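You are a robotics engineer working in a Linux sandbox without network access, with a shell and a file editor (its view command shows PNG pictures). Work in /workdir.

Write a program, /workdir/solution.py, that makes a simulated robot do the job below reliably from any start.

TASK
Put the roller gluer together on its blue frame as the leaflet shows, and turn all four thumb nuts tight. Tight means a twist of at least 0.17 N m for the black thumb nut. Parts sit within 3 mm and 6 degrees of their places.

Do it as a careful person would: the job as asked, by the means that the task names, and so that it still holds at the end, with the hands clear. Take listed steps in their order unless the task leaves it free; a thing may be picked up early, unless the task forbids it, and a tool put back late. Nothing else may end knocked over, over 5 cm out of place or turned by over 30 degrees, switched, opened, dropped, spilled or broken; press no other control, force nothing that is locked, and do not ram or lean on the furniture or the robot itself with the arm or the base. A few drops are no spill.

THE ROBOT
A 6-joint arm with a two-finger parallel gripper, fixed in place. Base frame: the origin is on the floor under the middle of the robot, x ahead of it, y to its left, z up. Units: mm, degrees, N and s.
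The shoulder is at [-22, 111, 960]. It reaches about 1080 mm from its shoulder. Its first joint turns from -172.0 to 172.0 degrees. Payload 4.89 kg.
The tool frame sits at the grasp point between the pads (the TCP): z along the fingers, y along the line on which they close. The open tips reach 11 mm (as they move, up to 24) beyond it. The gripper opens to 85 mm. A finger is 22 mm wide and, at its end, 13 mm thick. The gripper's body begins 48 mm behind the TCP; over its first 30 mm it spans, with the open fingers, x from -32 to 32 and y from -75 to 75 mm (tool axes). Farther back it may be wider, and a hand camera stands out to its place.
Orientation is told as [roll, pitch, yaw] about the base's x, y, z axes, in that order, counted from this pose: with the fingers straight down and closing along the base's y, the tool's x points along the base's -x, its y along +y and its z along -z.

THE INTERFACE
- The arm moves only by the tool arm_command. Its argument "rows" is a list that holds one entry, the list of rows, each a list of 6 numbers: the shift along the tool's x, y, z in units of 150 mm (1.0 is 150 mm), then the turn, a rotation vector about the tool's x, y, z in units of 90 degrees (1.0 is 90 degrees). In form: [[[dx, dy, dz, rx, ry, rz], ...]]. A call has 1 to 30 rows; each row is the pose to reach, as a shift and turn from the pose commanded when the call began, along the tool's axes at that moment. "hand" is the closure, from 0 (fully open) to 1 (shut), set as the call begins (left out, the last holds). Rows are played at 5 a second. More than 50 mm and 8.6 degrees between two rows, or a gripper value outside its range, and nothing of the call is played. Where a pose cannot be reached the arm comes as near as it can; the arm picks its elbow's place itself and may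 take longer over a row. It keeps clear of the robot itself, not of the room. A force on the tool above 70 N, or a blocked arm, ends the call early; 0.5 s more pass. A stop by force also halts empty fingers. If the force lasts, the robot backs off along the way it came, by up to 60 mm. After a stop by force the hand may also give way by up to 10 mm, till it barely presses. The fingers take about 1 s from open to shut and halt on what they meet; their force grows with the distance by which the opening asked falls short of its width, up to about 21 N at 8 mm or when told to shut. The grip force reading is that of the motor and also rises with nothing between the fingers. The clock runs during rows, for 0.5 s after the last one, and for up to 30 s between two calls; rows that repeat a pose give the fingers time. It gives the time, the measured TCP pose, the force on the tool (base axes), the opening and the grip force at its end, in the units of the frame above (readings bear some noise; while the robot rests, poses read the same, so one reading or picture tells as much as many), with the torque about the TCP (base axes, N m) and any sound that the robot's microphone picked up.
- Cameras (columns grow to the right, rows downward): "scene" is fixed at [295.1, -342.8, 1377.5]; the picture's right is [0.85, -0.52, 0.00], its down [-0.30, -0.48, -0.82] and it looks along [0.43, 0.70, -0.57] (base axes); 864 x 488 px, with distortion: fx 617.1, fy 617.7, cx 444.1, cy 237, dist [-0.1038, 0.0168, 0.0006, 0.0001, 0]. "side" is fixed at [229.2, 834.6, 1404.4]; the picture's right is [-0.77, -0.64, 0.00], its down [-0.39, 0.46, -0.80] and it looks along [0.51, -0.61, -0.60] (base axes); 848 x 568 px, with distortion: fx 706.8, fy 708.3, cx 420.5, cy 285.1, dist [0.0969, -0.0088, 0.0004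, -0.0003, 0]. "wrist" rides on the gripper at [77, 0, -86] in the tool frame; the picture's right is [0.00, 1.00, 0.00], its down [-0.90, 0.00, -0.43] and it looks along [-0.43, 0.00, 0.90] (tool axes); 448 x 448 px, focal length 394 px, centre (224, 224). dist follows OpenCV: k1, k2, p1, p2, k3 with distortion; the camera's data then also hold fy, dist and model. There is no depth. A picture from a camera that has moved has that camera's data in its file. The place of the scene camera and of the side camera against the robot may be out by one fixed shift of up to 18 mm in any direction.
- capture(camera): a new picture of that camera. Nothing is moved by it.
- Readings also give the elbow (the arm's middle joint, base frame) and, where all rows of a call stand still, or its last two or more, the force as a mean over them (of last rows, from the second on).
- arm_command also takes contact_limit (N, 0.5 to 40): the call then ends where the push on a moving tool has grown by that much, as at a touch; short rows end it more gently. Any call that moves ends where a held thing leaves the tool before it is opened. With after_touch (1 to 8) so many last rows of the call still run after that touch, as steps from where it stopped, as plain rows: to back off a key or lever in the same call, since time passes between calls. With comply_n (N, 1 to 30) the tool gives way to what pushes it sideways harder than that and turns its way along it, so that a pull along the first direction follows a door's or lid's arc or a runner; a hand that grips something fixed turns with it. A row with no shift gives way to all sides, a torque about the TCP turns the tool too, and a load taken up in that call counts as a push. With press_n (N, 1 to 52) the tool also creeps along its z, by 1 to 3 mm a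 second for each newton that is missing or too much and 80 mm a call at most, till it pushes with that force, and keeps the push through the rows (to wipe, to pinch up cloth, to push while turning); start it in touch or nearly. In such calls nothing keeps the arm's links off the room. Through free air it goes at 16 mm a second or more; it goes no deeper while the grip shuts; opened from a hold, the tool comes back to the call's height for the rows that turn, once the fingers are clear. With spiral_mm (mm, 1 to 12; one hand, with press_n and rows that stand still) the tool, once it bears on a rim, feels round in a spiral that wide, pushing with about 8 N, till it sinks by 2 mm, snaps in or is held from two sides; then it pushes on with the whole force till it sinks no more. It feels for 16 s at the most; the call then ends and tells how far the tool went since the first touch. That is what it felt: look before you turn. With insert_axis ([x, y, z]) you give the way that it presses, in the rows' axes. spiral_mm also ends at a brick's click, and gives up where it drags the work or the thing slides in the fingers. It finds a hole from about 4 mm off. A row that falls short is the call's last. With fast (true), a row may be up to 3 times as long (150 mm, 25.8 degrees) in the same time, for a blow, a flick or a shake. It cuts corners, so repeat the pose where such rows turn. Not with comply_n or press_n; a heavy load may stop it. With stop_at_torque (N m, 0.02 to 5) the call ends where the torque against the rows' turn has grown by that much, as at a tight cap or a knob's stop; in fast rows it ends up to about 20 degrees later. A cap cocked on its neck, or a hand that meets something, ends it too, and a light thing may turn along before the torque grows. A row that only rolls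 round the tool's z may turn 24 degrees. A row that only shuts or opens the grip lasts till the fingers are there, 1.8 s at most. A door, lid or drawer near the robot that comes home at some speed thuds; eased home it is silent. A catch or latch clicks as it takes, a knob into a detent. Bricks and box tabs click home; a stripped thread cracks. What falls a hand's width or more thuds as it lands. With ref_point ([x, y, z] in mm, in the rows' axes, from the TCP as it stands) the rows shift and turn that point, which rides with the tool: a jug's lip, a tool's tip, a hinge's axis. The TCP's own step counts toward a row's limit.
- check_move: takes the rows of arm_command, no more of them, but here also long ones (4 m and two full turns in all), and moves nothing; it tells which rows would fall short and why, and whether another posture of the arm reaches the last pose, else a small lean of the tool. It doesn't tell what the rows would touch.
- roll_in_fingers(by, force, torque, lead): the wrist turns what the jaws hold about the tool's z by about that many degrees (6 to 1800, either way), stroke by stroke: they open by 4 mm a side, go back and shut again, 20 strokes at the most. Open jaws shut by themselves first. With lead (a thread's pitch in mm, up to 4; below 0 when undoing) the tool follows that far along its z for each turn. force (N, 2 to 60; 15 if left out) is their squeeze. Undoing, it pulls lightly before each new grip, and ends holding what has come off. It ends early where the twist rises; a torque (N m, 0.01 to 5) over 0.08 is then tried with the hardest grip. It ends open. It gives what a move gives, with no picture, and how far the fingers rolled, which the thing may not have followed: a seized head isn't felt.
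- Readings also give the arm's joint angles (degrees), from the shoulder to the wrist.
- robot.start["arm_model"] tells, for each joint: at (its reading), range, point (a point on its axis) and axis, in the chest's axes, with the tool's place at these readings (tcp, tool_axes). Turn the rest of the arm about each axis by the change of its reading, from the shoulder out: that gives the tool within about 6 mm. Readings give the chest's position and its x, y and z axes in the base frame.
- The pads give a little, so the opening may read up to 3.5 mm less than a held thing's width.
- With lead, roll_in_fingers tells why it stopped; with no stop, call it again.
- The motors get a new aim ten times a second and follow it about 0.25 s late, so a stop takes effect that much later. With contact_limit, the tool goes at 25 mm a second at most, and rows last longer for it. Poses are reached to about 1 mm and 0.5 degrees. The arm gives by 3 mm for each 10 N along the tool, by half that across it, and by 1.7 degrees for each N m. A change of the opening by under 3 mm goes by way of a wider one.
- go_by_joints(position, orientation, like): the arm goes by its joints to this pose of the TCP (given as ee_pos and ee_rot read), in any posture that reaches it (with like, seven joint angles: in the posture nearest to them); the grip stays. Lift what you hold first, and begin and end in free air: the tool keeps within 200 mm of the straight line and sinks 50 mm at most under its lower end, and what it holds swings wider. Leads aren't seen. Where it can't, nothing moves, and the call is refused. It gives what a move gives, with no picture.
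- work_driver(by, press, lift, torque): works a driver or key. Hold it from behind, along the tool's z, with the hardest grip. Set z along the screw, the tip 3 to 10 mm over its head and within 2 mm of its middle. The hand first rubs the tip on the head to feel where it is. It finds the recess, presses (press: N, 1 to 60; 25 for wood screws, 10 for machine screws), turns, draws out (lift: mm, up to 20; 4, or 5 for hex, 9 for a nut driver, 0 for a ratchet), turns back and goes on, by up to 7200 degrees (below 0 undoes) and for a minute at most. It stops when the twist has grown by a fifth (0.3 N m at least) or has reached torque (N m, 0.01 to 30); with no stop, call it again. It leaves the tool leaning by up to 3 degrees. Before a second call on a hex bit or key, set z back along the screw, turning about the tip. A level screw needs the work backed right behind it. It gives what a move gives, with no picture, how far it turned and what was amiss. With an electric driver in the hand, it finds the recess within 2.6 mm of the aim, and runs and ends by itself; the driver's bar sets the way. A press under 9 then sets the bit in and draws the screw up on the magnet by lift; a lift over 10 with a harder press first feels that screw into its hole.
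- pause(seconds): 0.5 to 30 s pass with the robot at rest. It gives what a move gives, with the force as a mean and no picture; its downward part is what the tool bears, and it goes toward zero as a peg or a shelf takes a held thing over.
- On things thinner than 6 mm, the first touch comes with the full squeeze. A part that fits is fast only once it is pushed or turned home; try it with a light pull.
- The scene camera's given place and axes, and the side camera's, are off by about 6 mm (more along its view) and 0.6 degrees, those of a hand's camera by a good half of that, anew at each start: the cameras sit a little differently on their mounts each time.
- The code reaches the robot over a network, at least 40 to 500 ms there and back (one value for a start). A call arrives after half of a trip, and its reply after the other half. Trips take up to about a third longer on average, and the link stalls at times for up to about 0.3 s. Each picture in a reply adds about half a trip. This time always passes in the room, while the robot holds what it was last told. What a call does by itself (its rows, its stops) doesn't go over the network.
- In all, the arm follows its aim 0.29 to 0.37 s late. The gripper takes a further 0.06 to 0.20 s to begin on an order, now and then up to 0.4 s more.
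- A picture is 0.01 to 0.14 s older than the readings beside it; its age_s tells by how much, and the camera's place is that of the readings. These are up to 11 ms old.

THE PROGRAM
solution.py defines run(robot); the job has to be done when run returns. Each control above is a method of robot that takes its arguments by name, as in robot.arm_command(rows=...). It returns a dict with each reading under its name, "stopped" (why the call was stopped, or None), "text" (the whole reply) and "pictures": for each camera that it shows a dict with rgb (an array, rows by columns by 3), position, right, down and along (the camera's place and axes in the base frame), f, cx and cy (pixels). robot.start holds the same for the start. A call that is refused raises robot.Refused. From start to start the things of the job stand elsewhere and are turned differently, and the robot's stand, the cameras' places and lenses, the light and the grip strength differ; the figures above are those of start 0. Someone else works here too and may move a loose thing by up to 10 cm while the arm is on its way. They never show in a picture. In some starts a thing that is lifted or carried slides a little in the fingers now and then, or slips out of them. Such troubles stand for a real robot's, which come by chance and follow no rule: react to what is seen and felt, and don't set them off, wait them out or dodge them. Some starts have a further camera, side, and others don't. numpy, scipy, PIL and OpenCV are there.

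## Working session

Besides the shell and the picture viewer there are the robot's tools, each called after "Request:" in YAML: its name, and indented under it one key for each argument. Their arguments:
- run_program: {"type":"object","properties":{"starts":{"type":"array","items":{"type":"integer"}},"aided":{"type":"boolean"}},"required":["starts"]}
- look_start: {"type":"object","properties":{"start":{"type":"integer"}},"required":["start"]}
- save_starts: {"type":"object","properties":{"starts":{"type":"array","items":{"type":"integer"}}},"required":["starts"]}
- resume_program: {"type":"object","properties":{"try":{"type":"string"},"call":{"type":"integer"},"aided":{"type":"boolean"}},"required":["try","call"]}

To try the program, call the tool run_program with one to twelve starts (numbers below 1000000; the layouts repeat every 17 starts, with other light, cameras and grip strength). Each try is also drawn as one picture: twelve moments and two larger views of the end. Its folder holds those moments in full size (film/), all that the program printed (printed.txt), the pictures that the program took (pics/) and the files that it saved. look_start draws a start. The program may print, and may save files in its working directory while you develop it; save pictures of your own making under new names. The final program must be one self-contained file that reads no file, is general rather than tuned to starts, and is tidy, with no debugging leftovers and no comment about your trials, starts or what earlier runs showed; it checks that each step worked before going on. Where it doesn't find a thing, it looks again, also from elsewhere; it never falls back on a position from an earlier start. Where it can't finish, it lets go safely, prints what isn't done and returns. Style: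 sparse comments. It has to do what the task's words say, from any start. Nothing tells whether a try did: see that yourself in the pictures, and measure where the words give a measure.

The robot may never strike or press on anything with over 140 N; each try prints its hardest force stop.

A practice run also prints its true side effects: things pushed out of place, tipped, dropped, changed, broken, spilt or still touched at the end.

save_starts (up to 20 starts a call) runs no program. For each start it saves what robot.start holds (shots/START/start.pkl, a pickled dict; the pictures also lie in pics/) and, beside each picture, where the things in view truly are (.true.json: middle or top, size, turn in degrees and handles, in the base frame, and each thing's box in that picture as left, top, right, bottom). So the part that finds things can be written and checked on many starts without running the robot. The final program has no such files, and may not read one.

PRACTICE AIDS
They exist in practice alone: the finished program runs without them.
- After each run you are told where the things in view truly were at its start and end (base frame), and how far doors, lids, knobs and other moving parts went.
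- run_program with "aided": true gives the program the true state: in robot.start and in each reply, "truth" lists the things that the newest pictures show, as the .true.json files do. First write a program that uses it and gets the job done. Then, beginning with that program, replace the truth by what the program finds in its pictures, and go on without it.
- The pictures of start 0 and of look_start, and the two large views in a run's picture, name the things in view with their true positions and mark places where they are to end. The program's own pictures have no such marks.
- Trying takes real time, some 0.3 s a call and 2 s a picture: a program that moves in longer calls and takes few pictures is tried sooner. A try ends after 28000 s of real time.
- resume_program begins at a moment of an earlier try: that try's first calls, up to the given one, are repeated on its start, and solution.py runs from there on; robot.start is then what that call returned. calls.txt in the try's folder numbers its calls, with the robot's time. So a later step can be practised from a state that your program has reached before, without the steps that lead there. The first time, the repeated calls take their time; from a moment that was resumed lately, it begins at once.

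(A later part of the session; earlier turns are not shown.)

View /workdir/pics/all_side0.png

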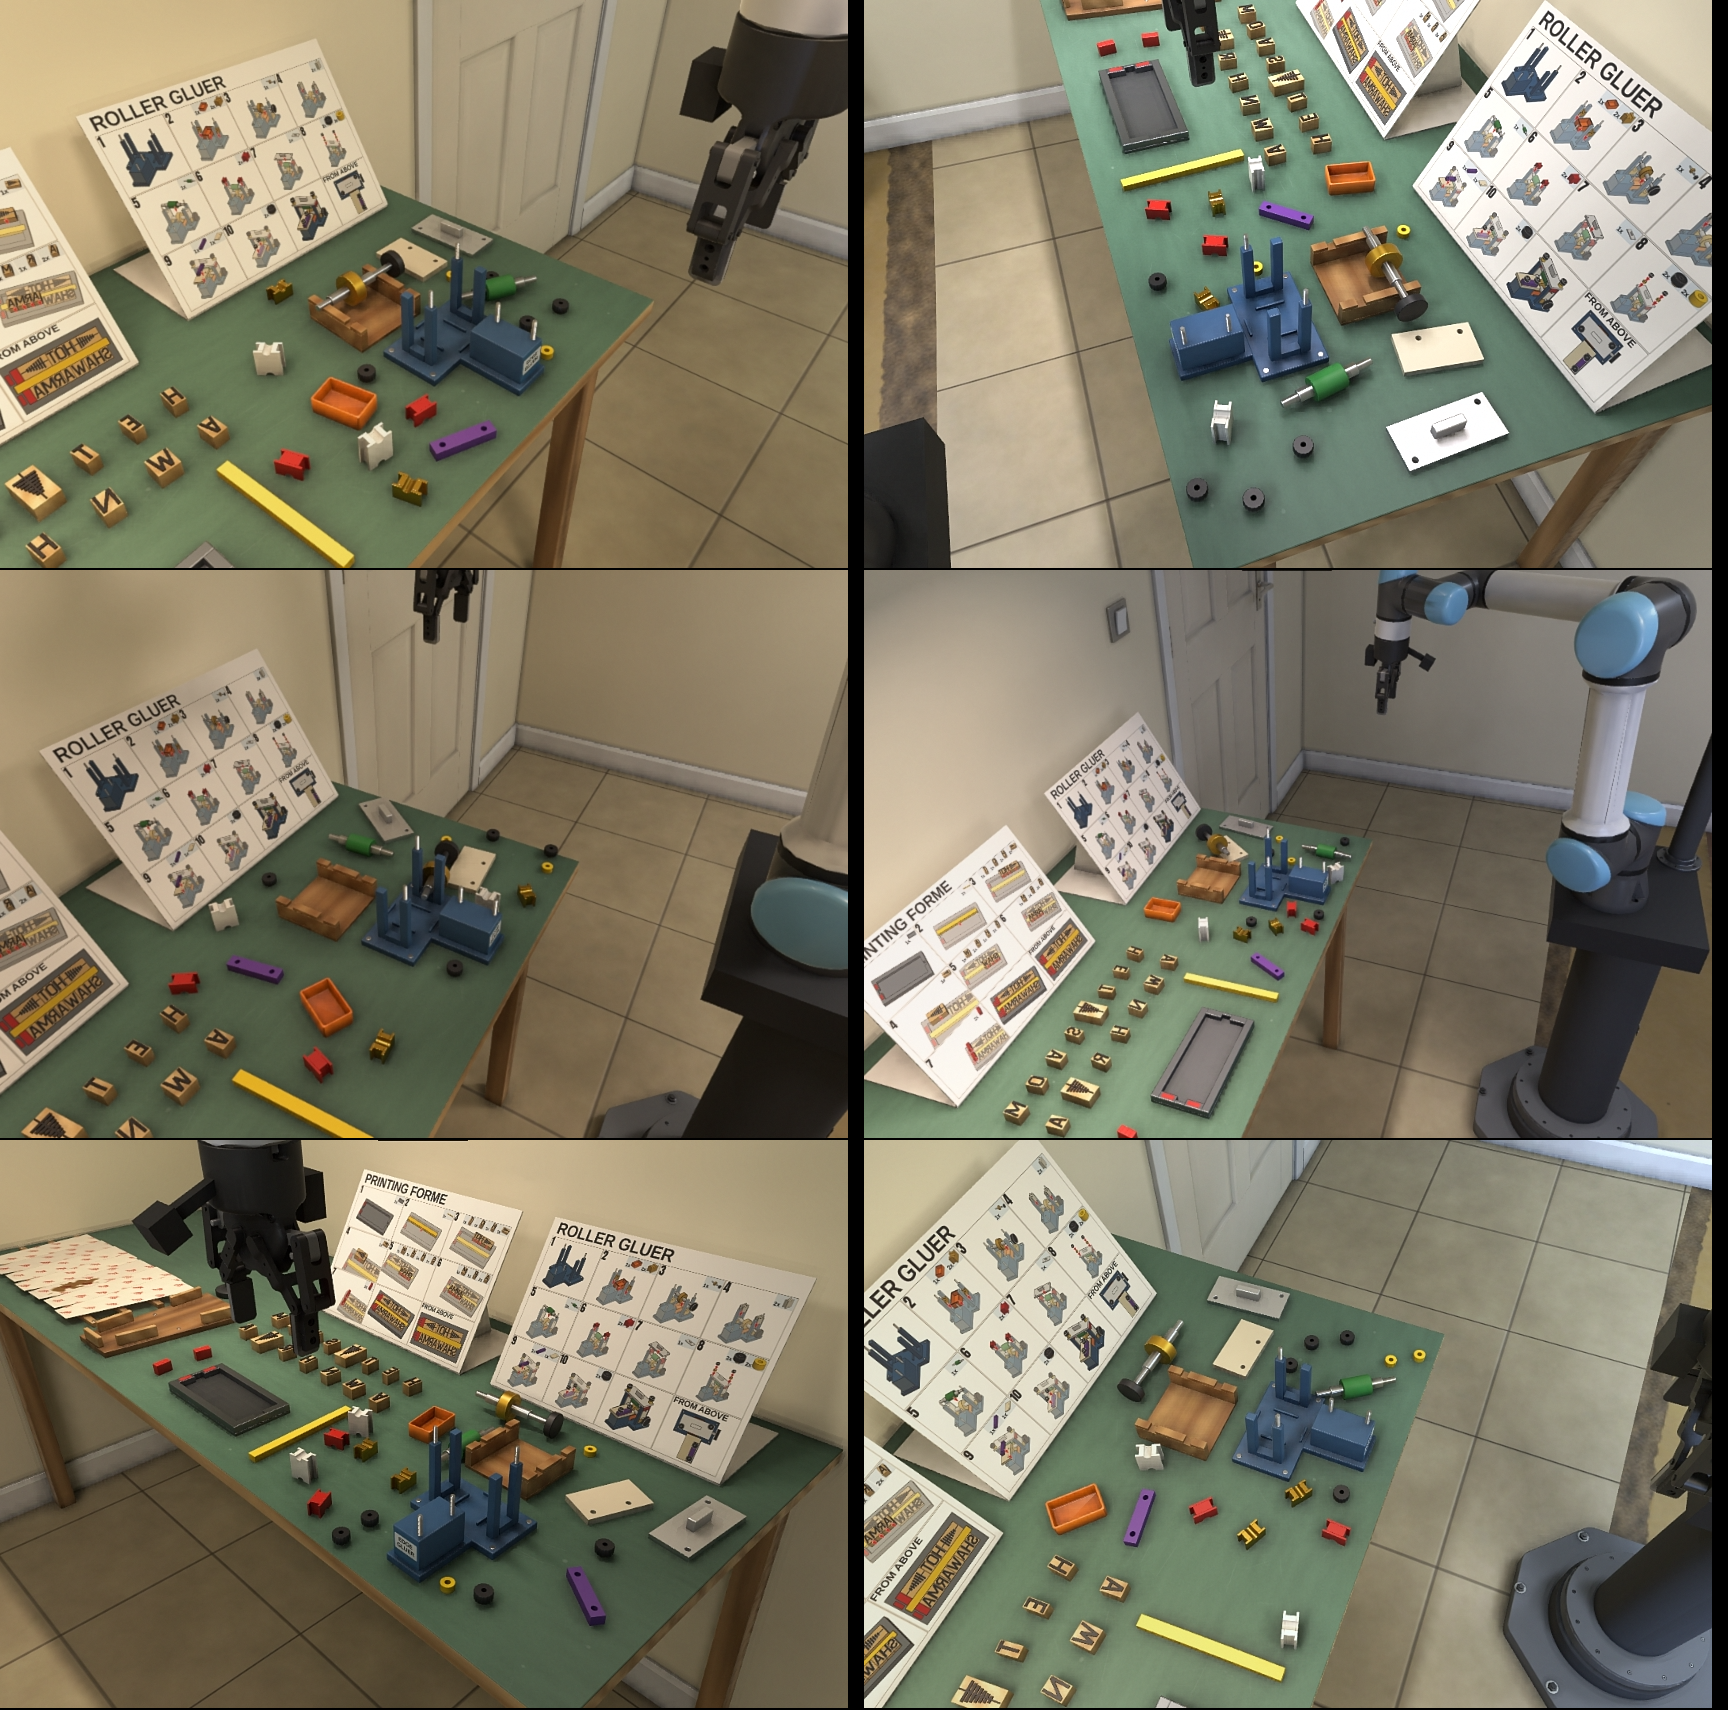

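View /workdir/pics/all_side1.png

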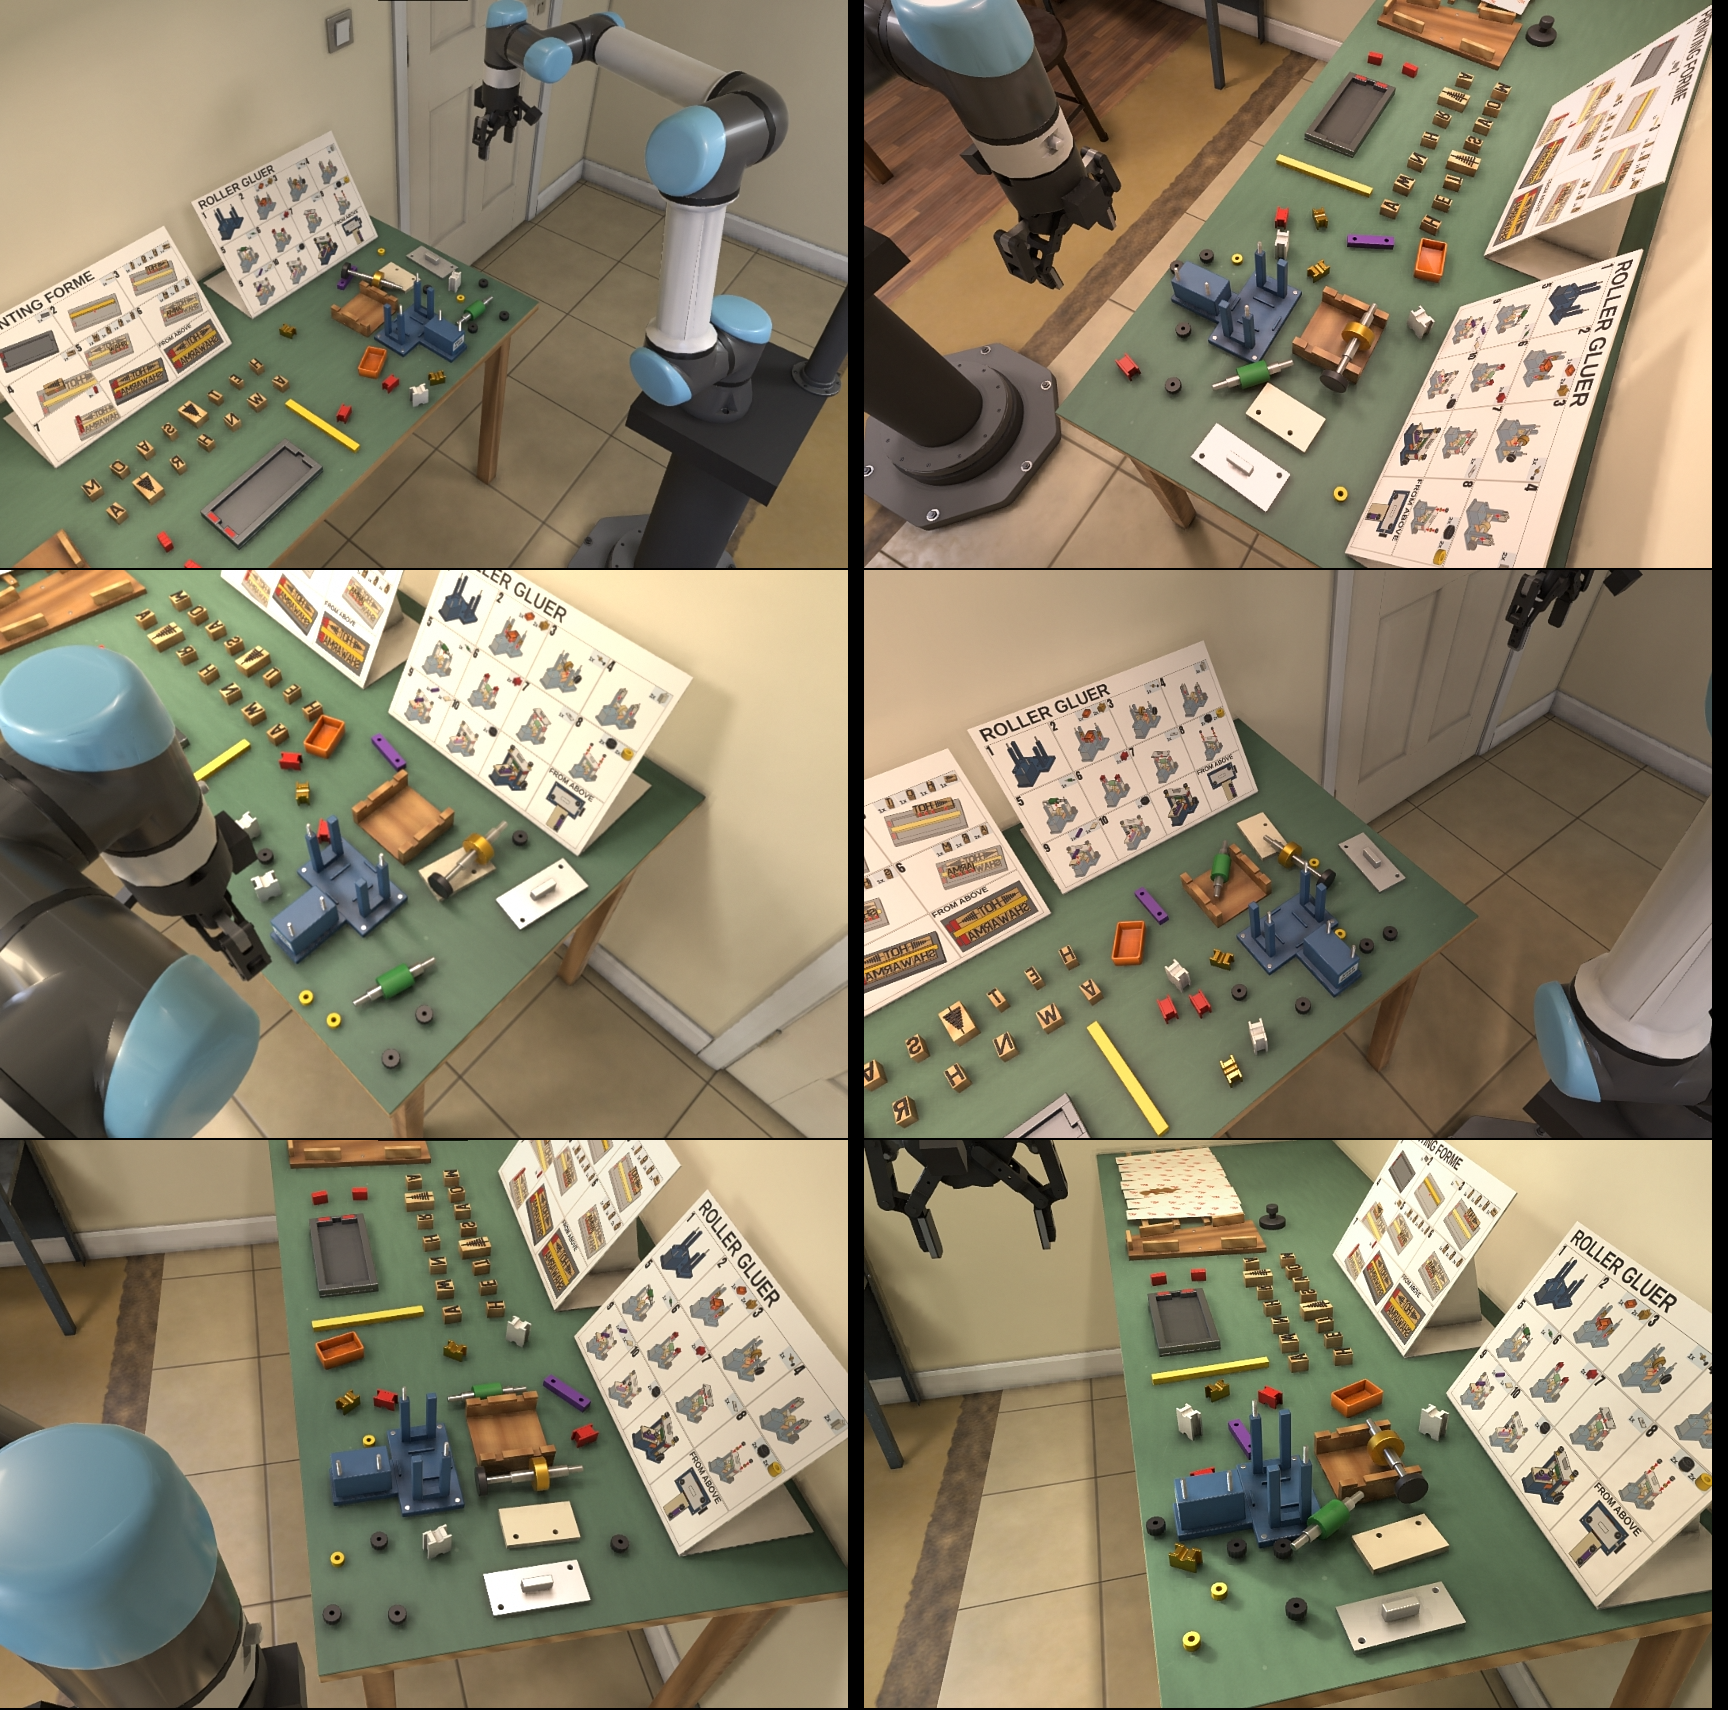

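View /workdir/pics/all_side2.png

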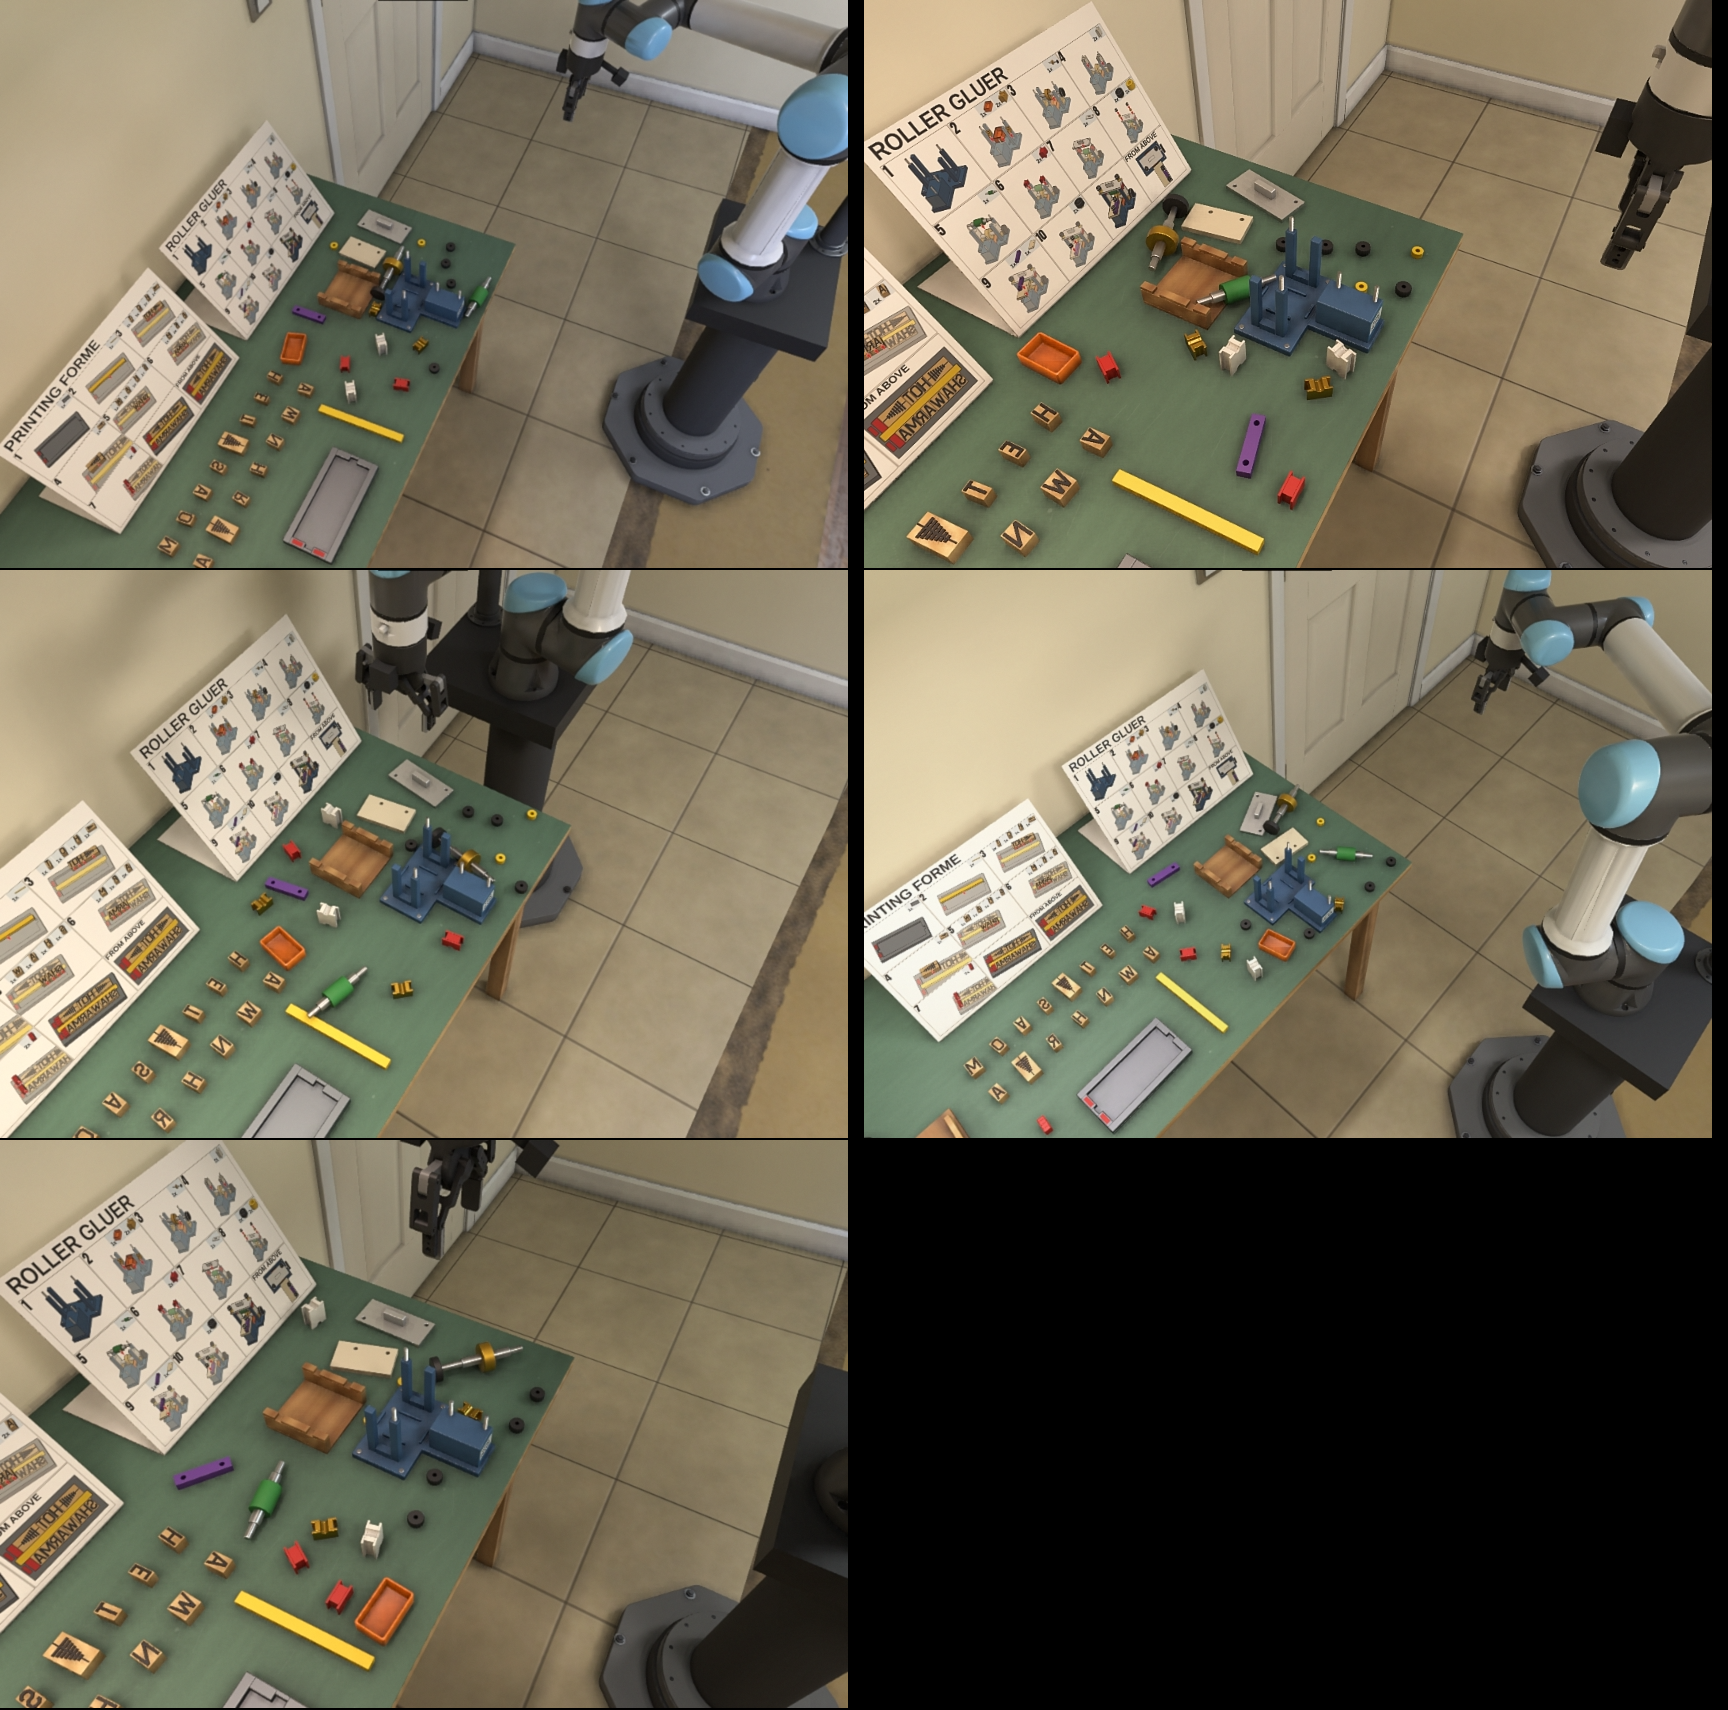

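```bash
cd /workdir; python3 -c "
import json,pickle,glob
ab={'brass lower bearing':'lo','white middle bearing':'mid','red top bearing':'top','orange glue pan':'pan','brass glue roller':'GR','green press roller':'PR','silver bridge plate':'br','yellow rubber buffer':'buf','cream feed plate':'feed','purple guide bar':'bar','black thumb nut':'nut'}
for s in range(17):
    t=json.load(open(f'shots/{s}/pics/000_scene.true.json'))
    print(s,' '.join('%s(%d,%d,%d|%d%s)'%(ab.get(x['name'],x['name']),*x['centre'],x['yaw'],',T%d'%x['tilt'] if x['tilt'] else '') for x in t['things']))
"
cat > lib0.py <<'E'
import numpy as np
from scipy.spatial.transform import Rotation as Rot
R0 = np.diag([-1., 1., -1.])
def rot_of(rpy): return Rot.from_euler('xyz', rpy, degrees=True).as_matrix() @ R0
E
cat > solution.py <<'E'
import numpy as np
from PIL import Image
import pickle
from scipy.spatial.transform import Rotation as Rot
R0 = np.diag([-1., 1., -1.])
def rot_of(rpy): return Rot.from_euler('xyz', rpy, degrees=True).as_matrix() @ R0
class Arm:
    def __init__(s, robot):
        s.r = robot; s.p = np.array(robot.start['ee_pos'], float); s.R = rot_of(robot.start['ee_rot']); s.last = robot.start
    def move(s, p, R, step=45, **kw):
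        p = np.array(p, float)
        d = s.R.T @ (p - s.p); w = Rot.from_matrix(s.R.T @ R).as_rotvec(degrees=True)
        n = int(max(np.linalg.norm(d) / step, np.linalg.norm(w) / 8) + 1)
        rows = [list(d * k / n / 150) + list(w * k / n / 90) for k in list(range(1, n + 1)) + [n]]
        s.last = s.r.arm_command(rows=[[[float(x) for x in r] for r in rows]], **kw)
        s.p, s.R = p, R
        print(np.round(p), s.last['ee_pos'], s.last['ee_rot'], s.last['stopped'], s.last['clock'], list(s.last['pictures']))
        return s.last
def run(robot):
    a = Arm(robot)
    print(robot.start.get('truth'))
    def cam_at(c, R):
        return np.array(c) - R @ np.array([77, 0, -86.])
    shots = []
    def shoot(n):
        r = robot.capture(camera='wrist')
        shots.append((n, r['pictures']['wrist'], a.last['ee_pos'], a.last['ee_rot']))
        print(n, r['text'])
    a.move([560, 260, 1100], rot_of([0, 0, 0])); shoot('over')
    print(a.last['text'])
    R = rot_of([0, -25, 0])
    for y in (400, 290, 180):
        for x, z in ((840, 1020), (800, 930)):
            a.move(cam_at([x, y, z], R), R); shoot(f'leaf{y}_{z}')
    pickle.dump(shots, open('shots.pkl', 'wb'))
E
```

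```text
0 lo(927,330,750|179) lo(548,474,750|107) mid(610,461,760|171) mid(816,442,760|128) top(611,379,750|-11) top(671,533,750|111) pan(691,431,752|-78) GR(825,266,776|-93) PR(678,121,756|62) br(830,38,753|1) buf(552,187,745|-122) buf(757,130,745|97) feed(836,135,745|-92) bar(546,380,747|156) nut(704,102,748|46) nut(708,374,748|97)
1 lo(562,389,750|176) lo(499,216,750|-163) mid(468,33,760|-24) mid(634,419,760|172) top(537,309,750|66) top(478,404,750|-114) pan(767,371,752|78) GR(738,171,776|-90) PR(603,46,756|-170) br(713,-55,753|2) buf(800,248,745|141) buf(579,253,745|57) feed(754,52,745|82) bar(652,334,747|-132) nut(446,272,748|149) nut(475,-62,748|-58)
2 lo(497,417,750|-174) lo(440,68,750|-139) mid(485,125,760|90) mid(825,343,760|-36) top(553,476,750|-107) top(787,462,750|123) pan(593,403,752|-117) GR(581,112,773|-77,T10) PR(740,95,756|-175) br(751,-5,753|145) buf(620,0,745|-126) buf(437,-19,745|-9) feed(550,48,745|-174) bar(722,396,747|-80) nut(446,-60,748|-149) nut(474,259,748|8)
3 lo(710,287,750|-132) lo(769,334,750|-99) mid(639,76,760|140) mid(848,356,760|-155) top(641,264,750|-103) top(697,222,750|18) pan(966,316,752|-87) GR(949,64,773|-42,T9) PR(685,-8,756|177) br(918,-61,753|-6) buf(758,44,745|170) buf(817,-35,745|120) feed(923,50,745|-125) bar(687,403,747|64) nut(656,-73,748|6) nut(635,219,748|41)
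4 lo(720,519,750|-81) lo(707,421,750|95) mid(620,538,760|11) mid(756,573,760|24) top(590,463,750|-65) top(707,573,750|-162) pan(840,497,752|-82) GR(957,424,764|-83,T2) PR(832,417,756|0) br(918,86,753|175) buf(965,283,745|-176) buf(606,237,745|110) feed(880,194,745|-113) bar(708,113,747|145) nut(618,391,748|63) nut(622,194,748|-23)
5 lo(696,376,750|154) lo(659,295,750|145) mid(875,326,760|114) mid(599,478,760|-164) top(591,331,750|-92) top(772,369,750|-42) pan(932,431,752|-43) GR(950,163,764|85,T2) PR(643,96,756|36,T1) br(873,-18,753|4) buf(571,-6,745|-178) buf(610,21,745|-17) feed(837,85,745|177) bar(849,409,747|10) nut(604,273,748|-55) nut(738,36,748|-41)
6 lo(884,392,750|-78) lo(530,286,750|-36) mid(524,353,760|-30) mid(686,20,760|17) top(617,483,750|21) top(597,361,750|178) pan(666,342,752|24) GR(843,147,766|22,T19) PR(589,69,756|86) br(787,-15,753|-4) buf(646,48,745|-4) buf(915,36,745|-100) feed(815,85,745|-92) bar(911,167,747|18) nut(726,77,748|-33) nut(634,-29,748|-6)
7 lo(775,429,750|155) lo(726,532,750|-138) mid(962,412,760|62) mid(699,441,760|20) top(666,500,750|-160) top(600,135,750|-109) pan(932,538,752|13) GR(888,321,776|-90) PR(774,211,756|48,T9) br(824,89,753|-6) buf(641,387,745|33) buf(962,121,745|-156) feed(846,180,745|-95) bar(826,529,747|-65) nut(593,365,748|21) nut(638,227,748|138)
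8 lo(521,539,750|-129) lo(679,484,750|140) mid(571,486,760|92) mid(530,383,760|-108) top(707,550,750|39) top(658,403,750|-49) pan(781,550,752|113) GR(779,205,773|-178,T2) PR(565,147,756|-14) br(818,97,753|-11) buf(466,217,745|53) buf(472,167,745|30) feed(756,212,745|-103) bar(838,453,747|-9) nut(563,432,748|164) nut(562,87,748|13)
9 lo(597,324,750|-58) lo(444,414,750|-100) mid(612,396,760|97) mid(456,357,760|-113) top(556,393,750|85) top(580,435,750|-100) pan(716,424,752|-126) GR(674,107,764|-170,T2) PR(743,224,762|-43) br(593,-7,753|-8) buf(513,143,745|109) buf(655,78,745|104) feed(769,110,745|-98) bar(762,358,747|-88) nut(461,79,748|173) nut(534,336,748|-42)
10 lo(629,395,750|125) lo(816,475,750|52) mid(927,491,760|-136) mid(719,123,760|104) top(688,390,750|61) top(973,269,750|105) pan(628,507,752|-75) GR(869,205,764|178,T90) PR(846,370,756|180) br(836,44,753|0) buf(651,317,745|19) buf(584,128,745|-168) feed(865,134,745|-92) bar(973,357,747|-145) nut(570,50,748|-102) nut(643,144,748|129)
11 lo(814,-334,750|25) lo(478,-242,750|-34) mid(642,-624,760|-59) mid(730,-281,760|-60) top(610,-283,750|-173) top(776,-411,750|129) pan(738,-540,752|21) GR(573,-530,776|-178) PR(482,-418,768|-58) br(343,-459,753|-87) buf(424,-273,745|-77) buf(365,-234,745|136) feed(444,-498,745|9) bar(688,-352,747|-79) nut(540,-213,748|34) nut(464,-357,748|-67)
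12 lo(831,410,750|4) lo(694,455,750|-16) mid(774,494,760|-142) mid(783,628,760|-146) top(692,564,750|-76) top(829,568,750|-156) pan(953,580,752|17) GR(842,300,764|92,T54) PR(621,281,756|85) br(922,168,753|-5) buf(813,179,745|96) buf(1011,276,745|78) feed(936,266,745|-94) bar(969,483,747|-88) nut(740,164,748|-34) nut(696,268,748|49)
13 lo(751,478,750|55) lo(571,463,750|128) mid(562,414,760|73) mid(693,476,760|-4) top(538,604,750|1) top(834,564,750|58) pan(911,588,752|-92) GR(903,328,764|-70,T2) PR(747,372,761|55,T13) br(821,153,753|-14) buf(592,271,745|-28) buf(545,162,745|-38) feed(855,251,745|-81) bar(609,574,747|-164) nut(675,222,748|-2) nut(621,198,748|170)
14 lo(799,-145,750|80) lo(809,162,750|-138) mid(572,-152,760|-179) mid(759,-24,760|-166) top(683,188,750|-171) top(677,-171,750|157) pan(852,-56,752|-12) GR(527,121,764|-104,T2) PR(870,74,756|166,T1) br(397,-54,753|-100) buf(480,175,745|-114) buf(352,178,745|175) feed(502,-70,745|-171) bar(748,-129,747|10) nut(519,239,748|17) nut(404,127,748|-157)
15 lo(708,451,750|-137) lo(599,193,750|-146) mid(852,450,760|49) mid(632,441,760|-108) top(913,494,750|111) top(768,508,750|-40) pan(636,365,752|-78) GR(875,68,764|104,T178) PR(674,74,756|-145) br(919,115,753|115) buf(731,132,745|43) buf(785,34,745|102) feed(803,149,745|171) bar(963,398,747|-9) nut(581,19,748|97) nut(576,108,748|71)
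16 lo(596,81,750|-98) lo(686,353,750|-53) mid(617,342,760|-165) mid(927,15,760|-11) top(696,406,750|60) top(616,426,750|0) pan(556,415,752|176) GR(630,-18,764|44,T2) PR(783,354,756|-76) br(800,-45,753|-2) buf(729,162,745|-13) buf(720,70,745|91) feed(802,55,745|-73) bar(891,357,747|-37) nut(591,209,748|-61) nut(518,-5,748|-129)
```

```bash
cd /workdir; cat > geo0.py <<'E'
import numpy as np, cv2
def ray(c,u,v):
    K=np.array([[c['f'],0,c['cx']],[0,c.get('fy',c['f']),c['cy']],[0,0,1.]])
    p=cv2.undistortPoints(np.array([[[u,v]]],float),K,np.array(c.get('dist',np.zeros(5)),float))[0,0]
    d=np.array(c['right'])*p[0]+np.array(c['down'])*p[1]+np.array(c['along'])
    return np.array(c['position'],float),d/np.linalg.norm(d)
def tri(*rays):
    A=np.zeros((3,3));b=np.zeros(3)
    for o,d in rays:
        M=np.eye(3)-np.outer(d,d);A+=M;b+=M@o
    return np.linalg.solve(A,b)
def onz(c,u,v,z):
    o,d=ray(c,u,v);return o+d*(z-o[2])/d[2]
E
python3 -c "
from geo0 import *
import pickle
P=pickle.load(open('shots/0/start.pkl','rb'))['pictures']
for a,b in (((612,57),(77,116)),((822,144),(317,40)),((535,203),(188,317)),((710,322),(387,205))):
    print(tri(ray(P['scene'],*a),ray(P['side'],*b)))
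"
```

```text
[1138.12686688  442.77011977 1015.30382377]
[1133.9036097    23.70427534 1014.27218346]
[986.75256324 444.05586829 752.44488331]
[986.73711752  26.04860702 754.51093758]
```

```bash
cd /workdir; python3 - <<'E'
s=open('solution.py').read()
i=s.index("    R = rot_of([0, -25, 0])")
s=s[:i]+'''    R = rot_of([0, -30, 0])
    al = R @ np.array([-.43, 0, .903])
    for t, ys in ((215, (385, 285, 185, 85)), (135, (85, 185, 285, 385)), (50, (385, 285, 185, 85))):
        for y in ys:
            tgt = np.array([980 + .5 * t, y, 740 + .866 * t])
            a.move(cam_at(tgt - al * 185, R), R); shoot(f'leaf{y}_{t}')
    a.move([700, 260, 1050], rot_of([0, 0, 0])); shoot('over')
    pickle.dump(shots, open('shots.pkl', 'wb'))
'''
open('solution.py','w').write(s)
E
```

```text
(no output)
```

Request:
run_program:
  starts: [0]
  aided: true

```text
start 0: the program ran to its end; ended at 30 s after 28 calls; force stops 0; side effects: none; picture: runs/003_start0/film.png
truly, at the start (base frame, mm): brass lower bearing middle [927.0, 330.0, 750.0], turned 179.0 degrees; brass lower bearing middle [548.0, 474.0, 750.0], turned 107.0 degrees; white middle bearing middle [610.0, 461.0, 760.0], turned 171.0 degrees; white middle bearing middle [816.0, 442.0, 760.0], turned 128.0 degrees; red top bearing middle [611.0, 379.0, 750.0], turned -11.0 degrees; red top bearing middle [671.0, 533.0, 750.0], turned 111.0 degrees; orange glue pan middle [691.0, 431.0, 752.0], turned -78.0 degrees; brass glue roller middle [825.0, 266.0, 776.0], turned -93.0 degrees; green press roller middle [678.0, 121.0, 756.0], turned 62.0 degrees; silver bridge plate middle [830.0, 38.0, 753.0], turned 1.0 degrees; yellow rubber buffer middle [552.0, 187.0, 745.0], turned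 -122.0 degrees; yellow rubber buffer middle [757.0, 130.0, 745.0], turned 97.0 degrees; cream feed plate middle [836.0, 135.0, 745.0], turned -92.0 degrees; purple guide bar middle [546.0, 380.0, 747.0], turned 156.0 degrees; black thumb nut middle [704.0, 102.0, 748.0], turned 46.0 degrees; black thumb nut middle [708.0, 374.0, 748.0], turned 97.0 degrees
truly, at the end (base frame, mm): brass lower bearing middle [927.0, 330.0, 750.0], turned 179.0 degrees; brass lower bearing middle [548.0, 474.0, 750.0], turned 107.0 degrees; white middle bearing middle [610.0, 461.0, 760.0], turned 171.0 degrees; white middle bearing middle [816.0, 442.0, 760.0], turned 128.0 degrees; red top bearing middle [611.0, 379.0, 750.0], turned -11.0 degrees; red top bearing middle [671.0, 533.0, 750.0], turned 111.0 degrees; orange glue pan middle [691.0, 431.0, 752.0], turned -78.0 degrees; brass glue roller middle [825.0, 266.0, 776.0], turned -93.0 degrees; green press roller middle [678.0, 121.0, 756.0], turned 62.0 degrees; silver bridge plate middle [830.0, 38.0, 753.0], turned 1.0 degrees; yellow rubber buffer middle [552.0, 187.0, 745.0], turned -122.0 degrees; yellow rubber buffer middle [757.0, 130.0, 745.0], turned 97.0 degrees; cream feed plate middle [836.0, 135.0, 745.0], turned -92.0 degrees; purple guide bar middle [546.0, 380.0, 747.0], turned 156.0 degrees; black thumb nut middle [704.0, 102.0, 748.0], turned 46.0 degrees; black thumb nut middle [708.0, 374.0, 748.0], turned 97.0 degrees
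: [552.0, 187.0, 745.0], 'size': [18.0, 18.0, 10.0], 'yaw': -122.0, 'tilt': 0, 'foot_top_z': [740.0, 750.0]}, {'name': 'yellow rubber buffer', 'centre': [757.0, 130.0, 745.0], 'size': [18.0, 18.0, 10.0], 'yaw': 97.0, 'tilt': 0, 'foot_top_z': [740.0, 750.0]}, {'name': 'cream feed plate', 'centre': [836.0, 135.0, 745.0], 'size': [58.0, 102.0, 10.0], 'yaw': -92.0, 'tilt': 0, 'foot_top_z': [740.0, 750.0]}, {'name': 'purple guide bar', 'centre': [546.0, 380.0, 747.0], 'size': [18.0, 80.0, 14.0], 'yaw': 156.0, 'tilt': 0, 'foot_top_z': [740.0, 754.0]}, {'name': 'black thumb nut', 'centre': [704.0, 102.0, 748.0], 'size': [24.0, 23.0, 16.0], 'yaw': 46.0, 'tilt': 0, 'foot_top_z': [740.0, 756.0]}, {'name': 'black thumb nut', 'centre': [708.0, 374.0, 748.0], 'size': [24.0, 23.0, 16.0], 'yaw': 97.0, 'tilt': 0, 'foot_top_z': [740.0, 756.0]}]
[ 560.  260. 1100.] [560.2, 259.5, 1100.1] [0.0, 0.1, 0.0] None 2.2 []
over taken
clock: 2.2
ee_pos: [560.2, 259.5, 1100.1]
ee_rot: [0.0, 0.1, 0.0]
contact_force: [-1.0, -0.6, -1.3]
ft_torque: [0.03, 0.02, 0.0]
grip_width: 85.0
grasp_force: 0.0
joint angles: [13.7, 7.8, 0.0, 87.9, 95.6, 90.0, 13.7]
elbow: [113.4, 19.0, 1378.5]
joints allow a turn about the tool's z of: [160.0, -180.0]
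chest position: [-0.1, 0.2, 959.9]
chest axes: [[1.0, -0.0001, 0.0], [0.0001, 1.0, 0.0], [0.0, 0.0, 1.0]]
[1045.  385.  995.] [973.2, 365.7, 1007.4] [0.1, -25.8, -0.1] None 5.7 []
leaf385_215 taken
[1045.  285.  995.] [974.2, 266.3, 1011.1] [0.2, -25.8, -0.1] None 7.6 []
leaf285_215 taken
[1045.  185.  995.] [973.2, 166.3, 1011.5] [0.2, -25.8, -0.1] None 9.5 []
leaf185_215 taken
[1045.   85.  995.] [974.0, 65.6, 1011.2] [0.2, -25.8, -0.1] None 11.4 []
leaf85_215 taken
[1005.   85.  926.] [929.6, 67.0, 943.5] [0.1, -25.8, -0.1] None 13.1 []
leaf85_135 taken
[1005.  185.  926.] [929.0, 166.5, 943.5] [0.1, -25.7, -0.1] None 15.0 []
leaf185_135 taken
[1005.  285.  926.] [928.7, 267.2, 944.3] [0.1, -25.7, -0.1] None 16.9 []
leaf285_135 taken
[1005.  385.  926.] [928.4, 366.6, 944.2] [0.1, -25.7, 0.0] None 18.7 []
leaf385_135 taken
[962. 385. 852.] [881.0, 367.3, 873.2] [0.1, -25.8, -0.1] None 20.4 []
leaf385_50 taken
[962. 285. 852.] [881.4, 266.7, 874.0] [0.2, -25.8, -0.1] None 22.3 []
leaf285_50 taken
[962. 185. 852.] [882.0, 167.2, 874.4] [0.2, -25.8, -0.1] None 24.2 []
leaf185_50 taken
[962.  85. 852.] [882.2, 66.0, 873.8] [0.2, -25.8, -0.1] None 26.1 []
leaf85_50 taken
[ 700.  260. 1050.] [630.4, 239.2, 1092.2] [0.2, 4.0, -0.1] None 29.2 []
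over taken
```

```bash
cd /workdir; ls runs/003_start0 runs/003_start0/pics | head -60; head -c 2500 runs/003_start0/calls.txt; python3 -c "
import pickle,numpy as np
from PIL import Image
S=pickle.load(open('runs/003_start0/shots.pkl','rb'))
W=Image.new('RGB',(448*4,448*3))
for n,p,_,_ in S:
    if n.startswith('leaf'):
        y,t=map(int,n[4:].split('_'))
        W.paste(Image.fromarray(p['rgb']).rotate(180),((385-y)//100*448,{215:0,135:1,50:2}[t]*448))
W.save('pics/leaf.png')
"
```

```text
runs/003_start0:
calls.txt
film
film.png
pics
printed.txt
shots.pkl
solution.py

runs/003_start0/pics:
000_scene.json
000_scene.png
000_side.json
000_side.png
000_wrist.json
000_wrist.png
002_wrist.json
002_wrist.png
005_wrist.json
005_wrist.png
007_wrist.json
007_wrist.png
009_wrist.json
009_wrist.png
012_wrist.json
012_wrist.png
014_wrist.json
014_wrist.png
016_wrist.json
016_wrist.png
019_wrist.json
019_wrist.png
021_wrist.json
021_wrist.png
023_wrist.json
023_wrist.png
026_wrist.json
026_wrist.png
028_wrist.json
028_wrist.png
030_wrist.json
030_wrist.png
033_wrist.json
033_wrist.png
1 2.2 s arm_command
2 2.4 s capture
3 5.7 s arm_command
4 5.9 s capture
5 7.6 s arm_command
6 7.8 s capture
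7 9.5 s arm_command
8 9.7 s capture
9 11.4 s arm_command
10 11.6 s capture
11 13.1 s arm_command
12 13.3 s capture
13 15.0 s arm_command
14 15.2 s capture
15 16.9 s arm_command
16 17.1 s capture
17 18.7 s arm_command
18 18.9 s capture
19 20.4 s arm_command
20 20.6 s capture
21 22.3 s arm_command
22 22.5 s capture
23 24.2 s arm_command
24 24.4 s capture
25 26.1 s arm_command
26 26.3 s capture
27 29.2 s arm_command
28 29.4 s capture
```

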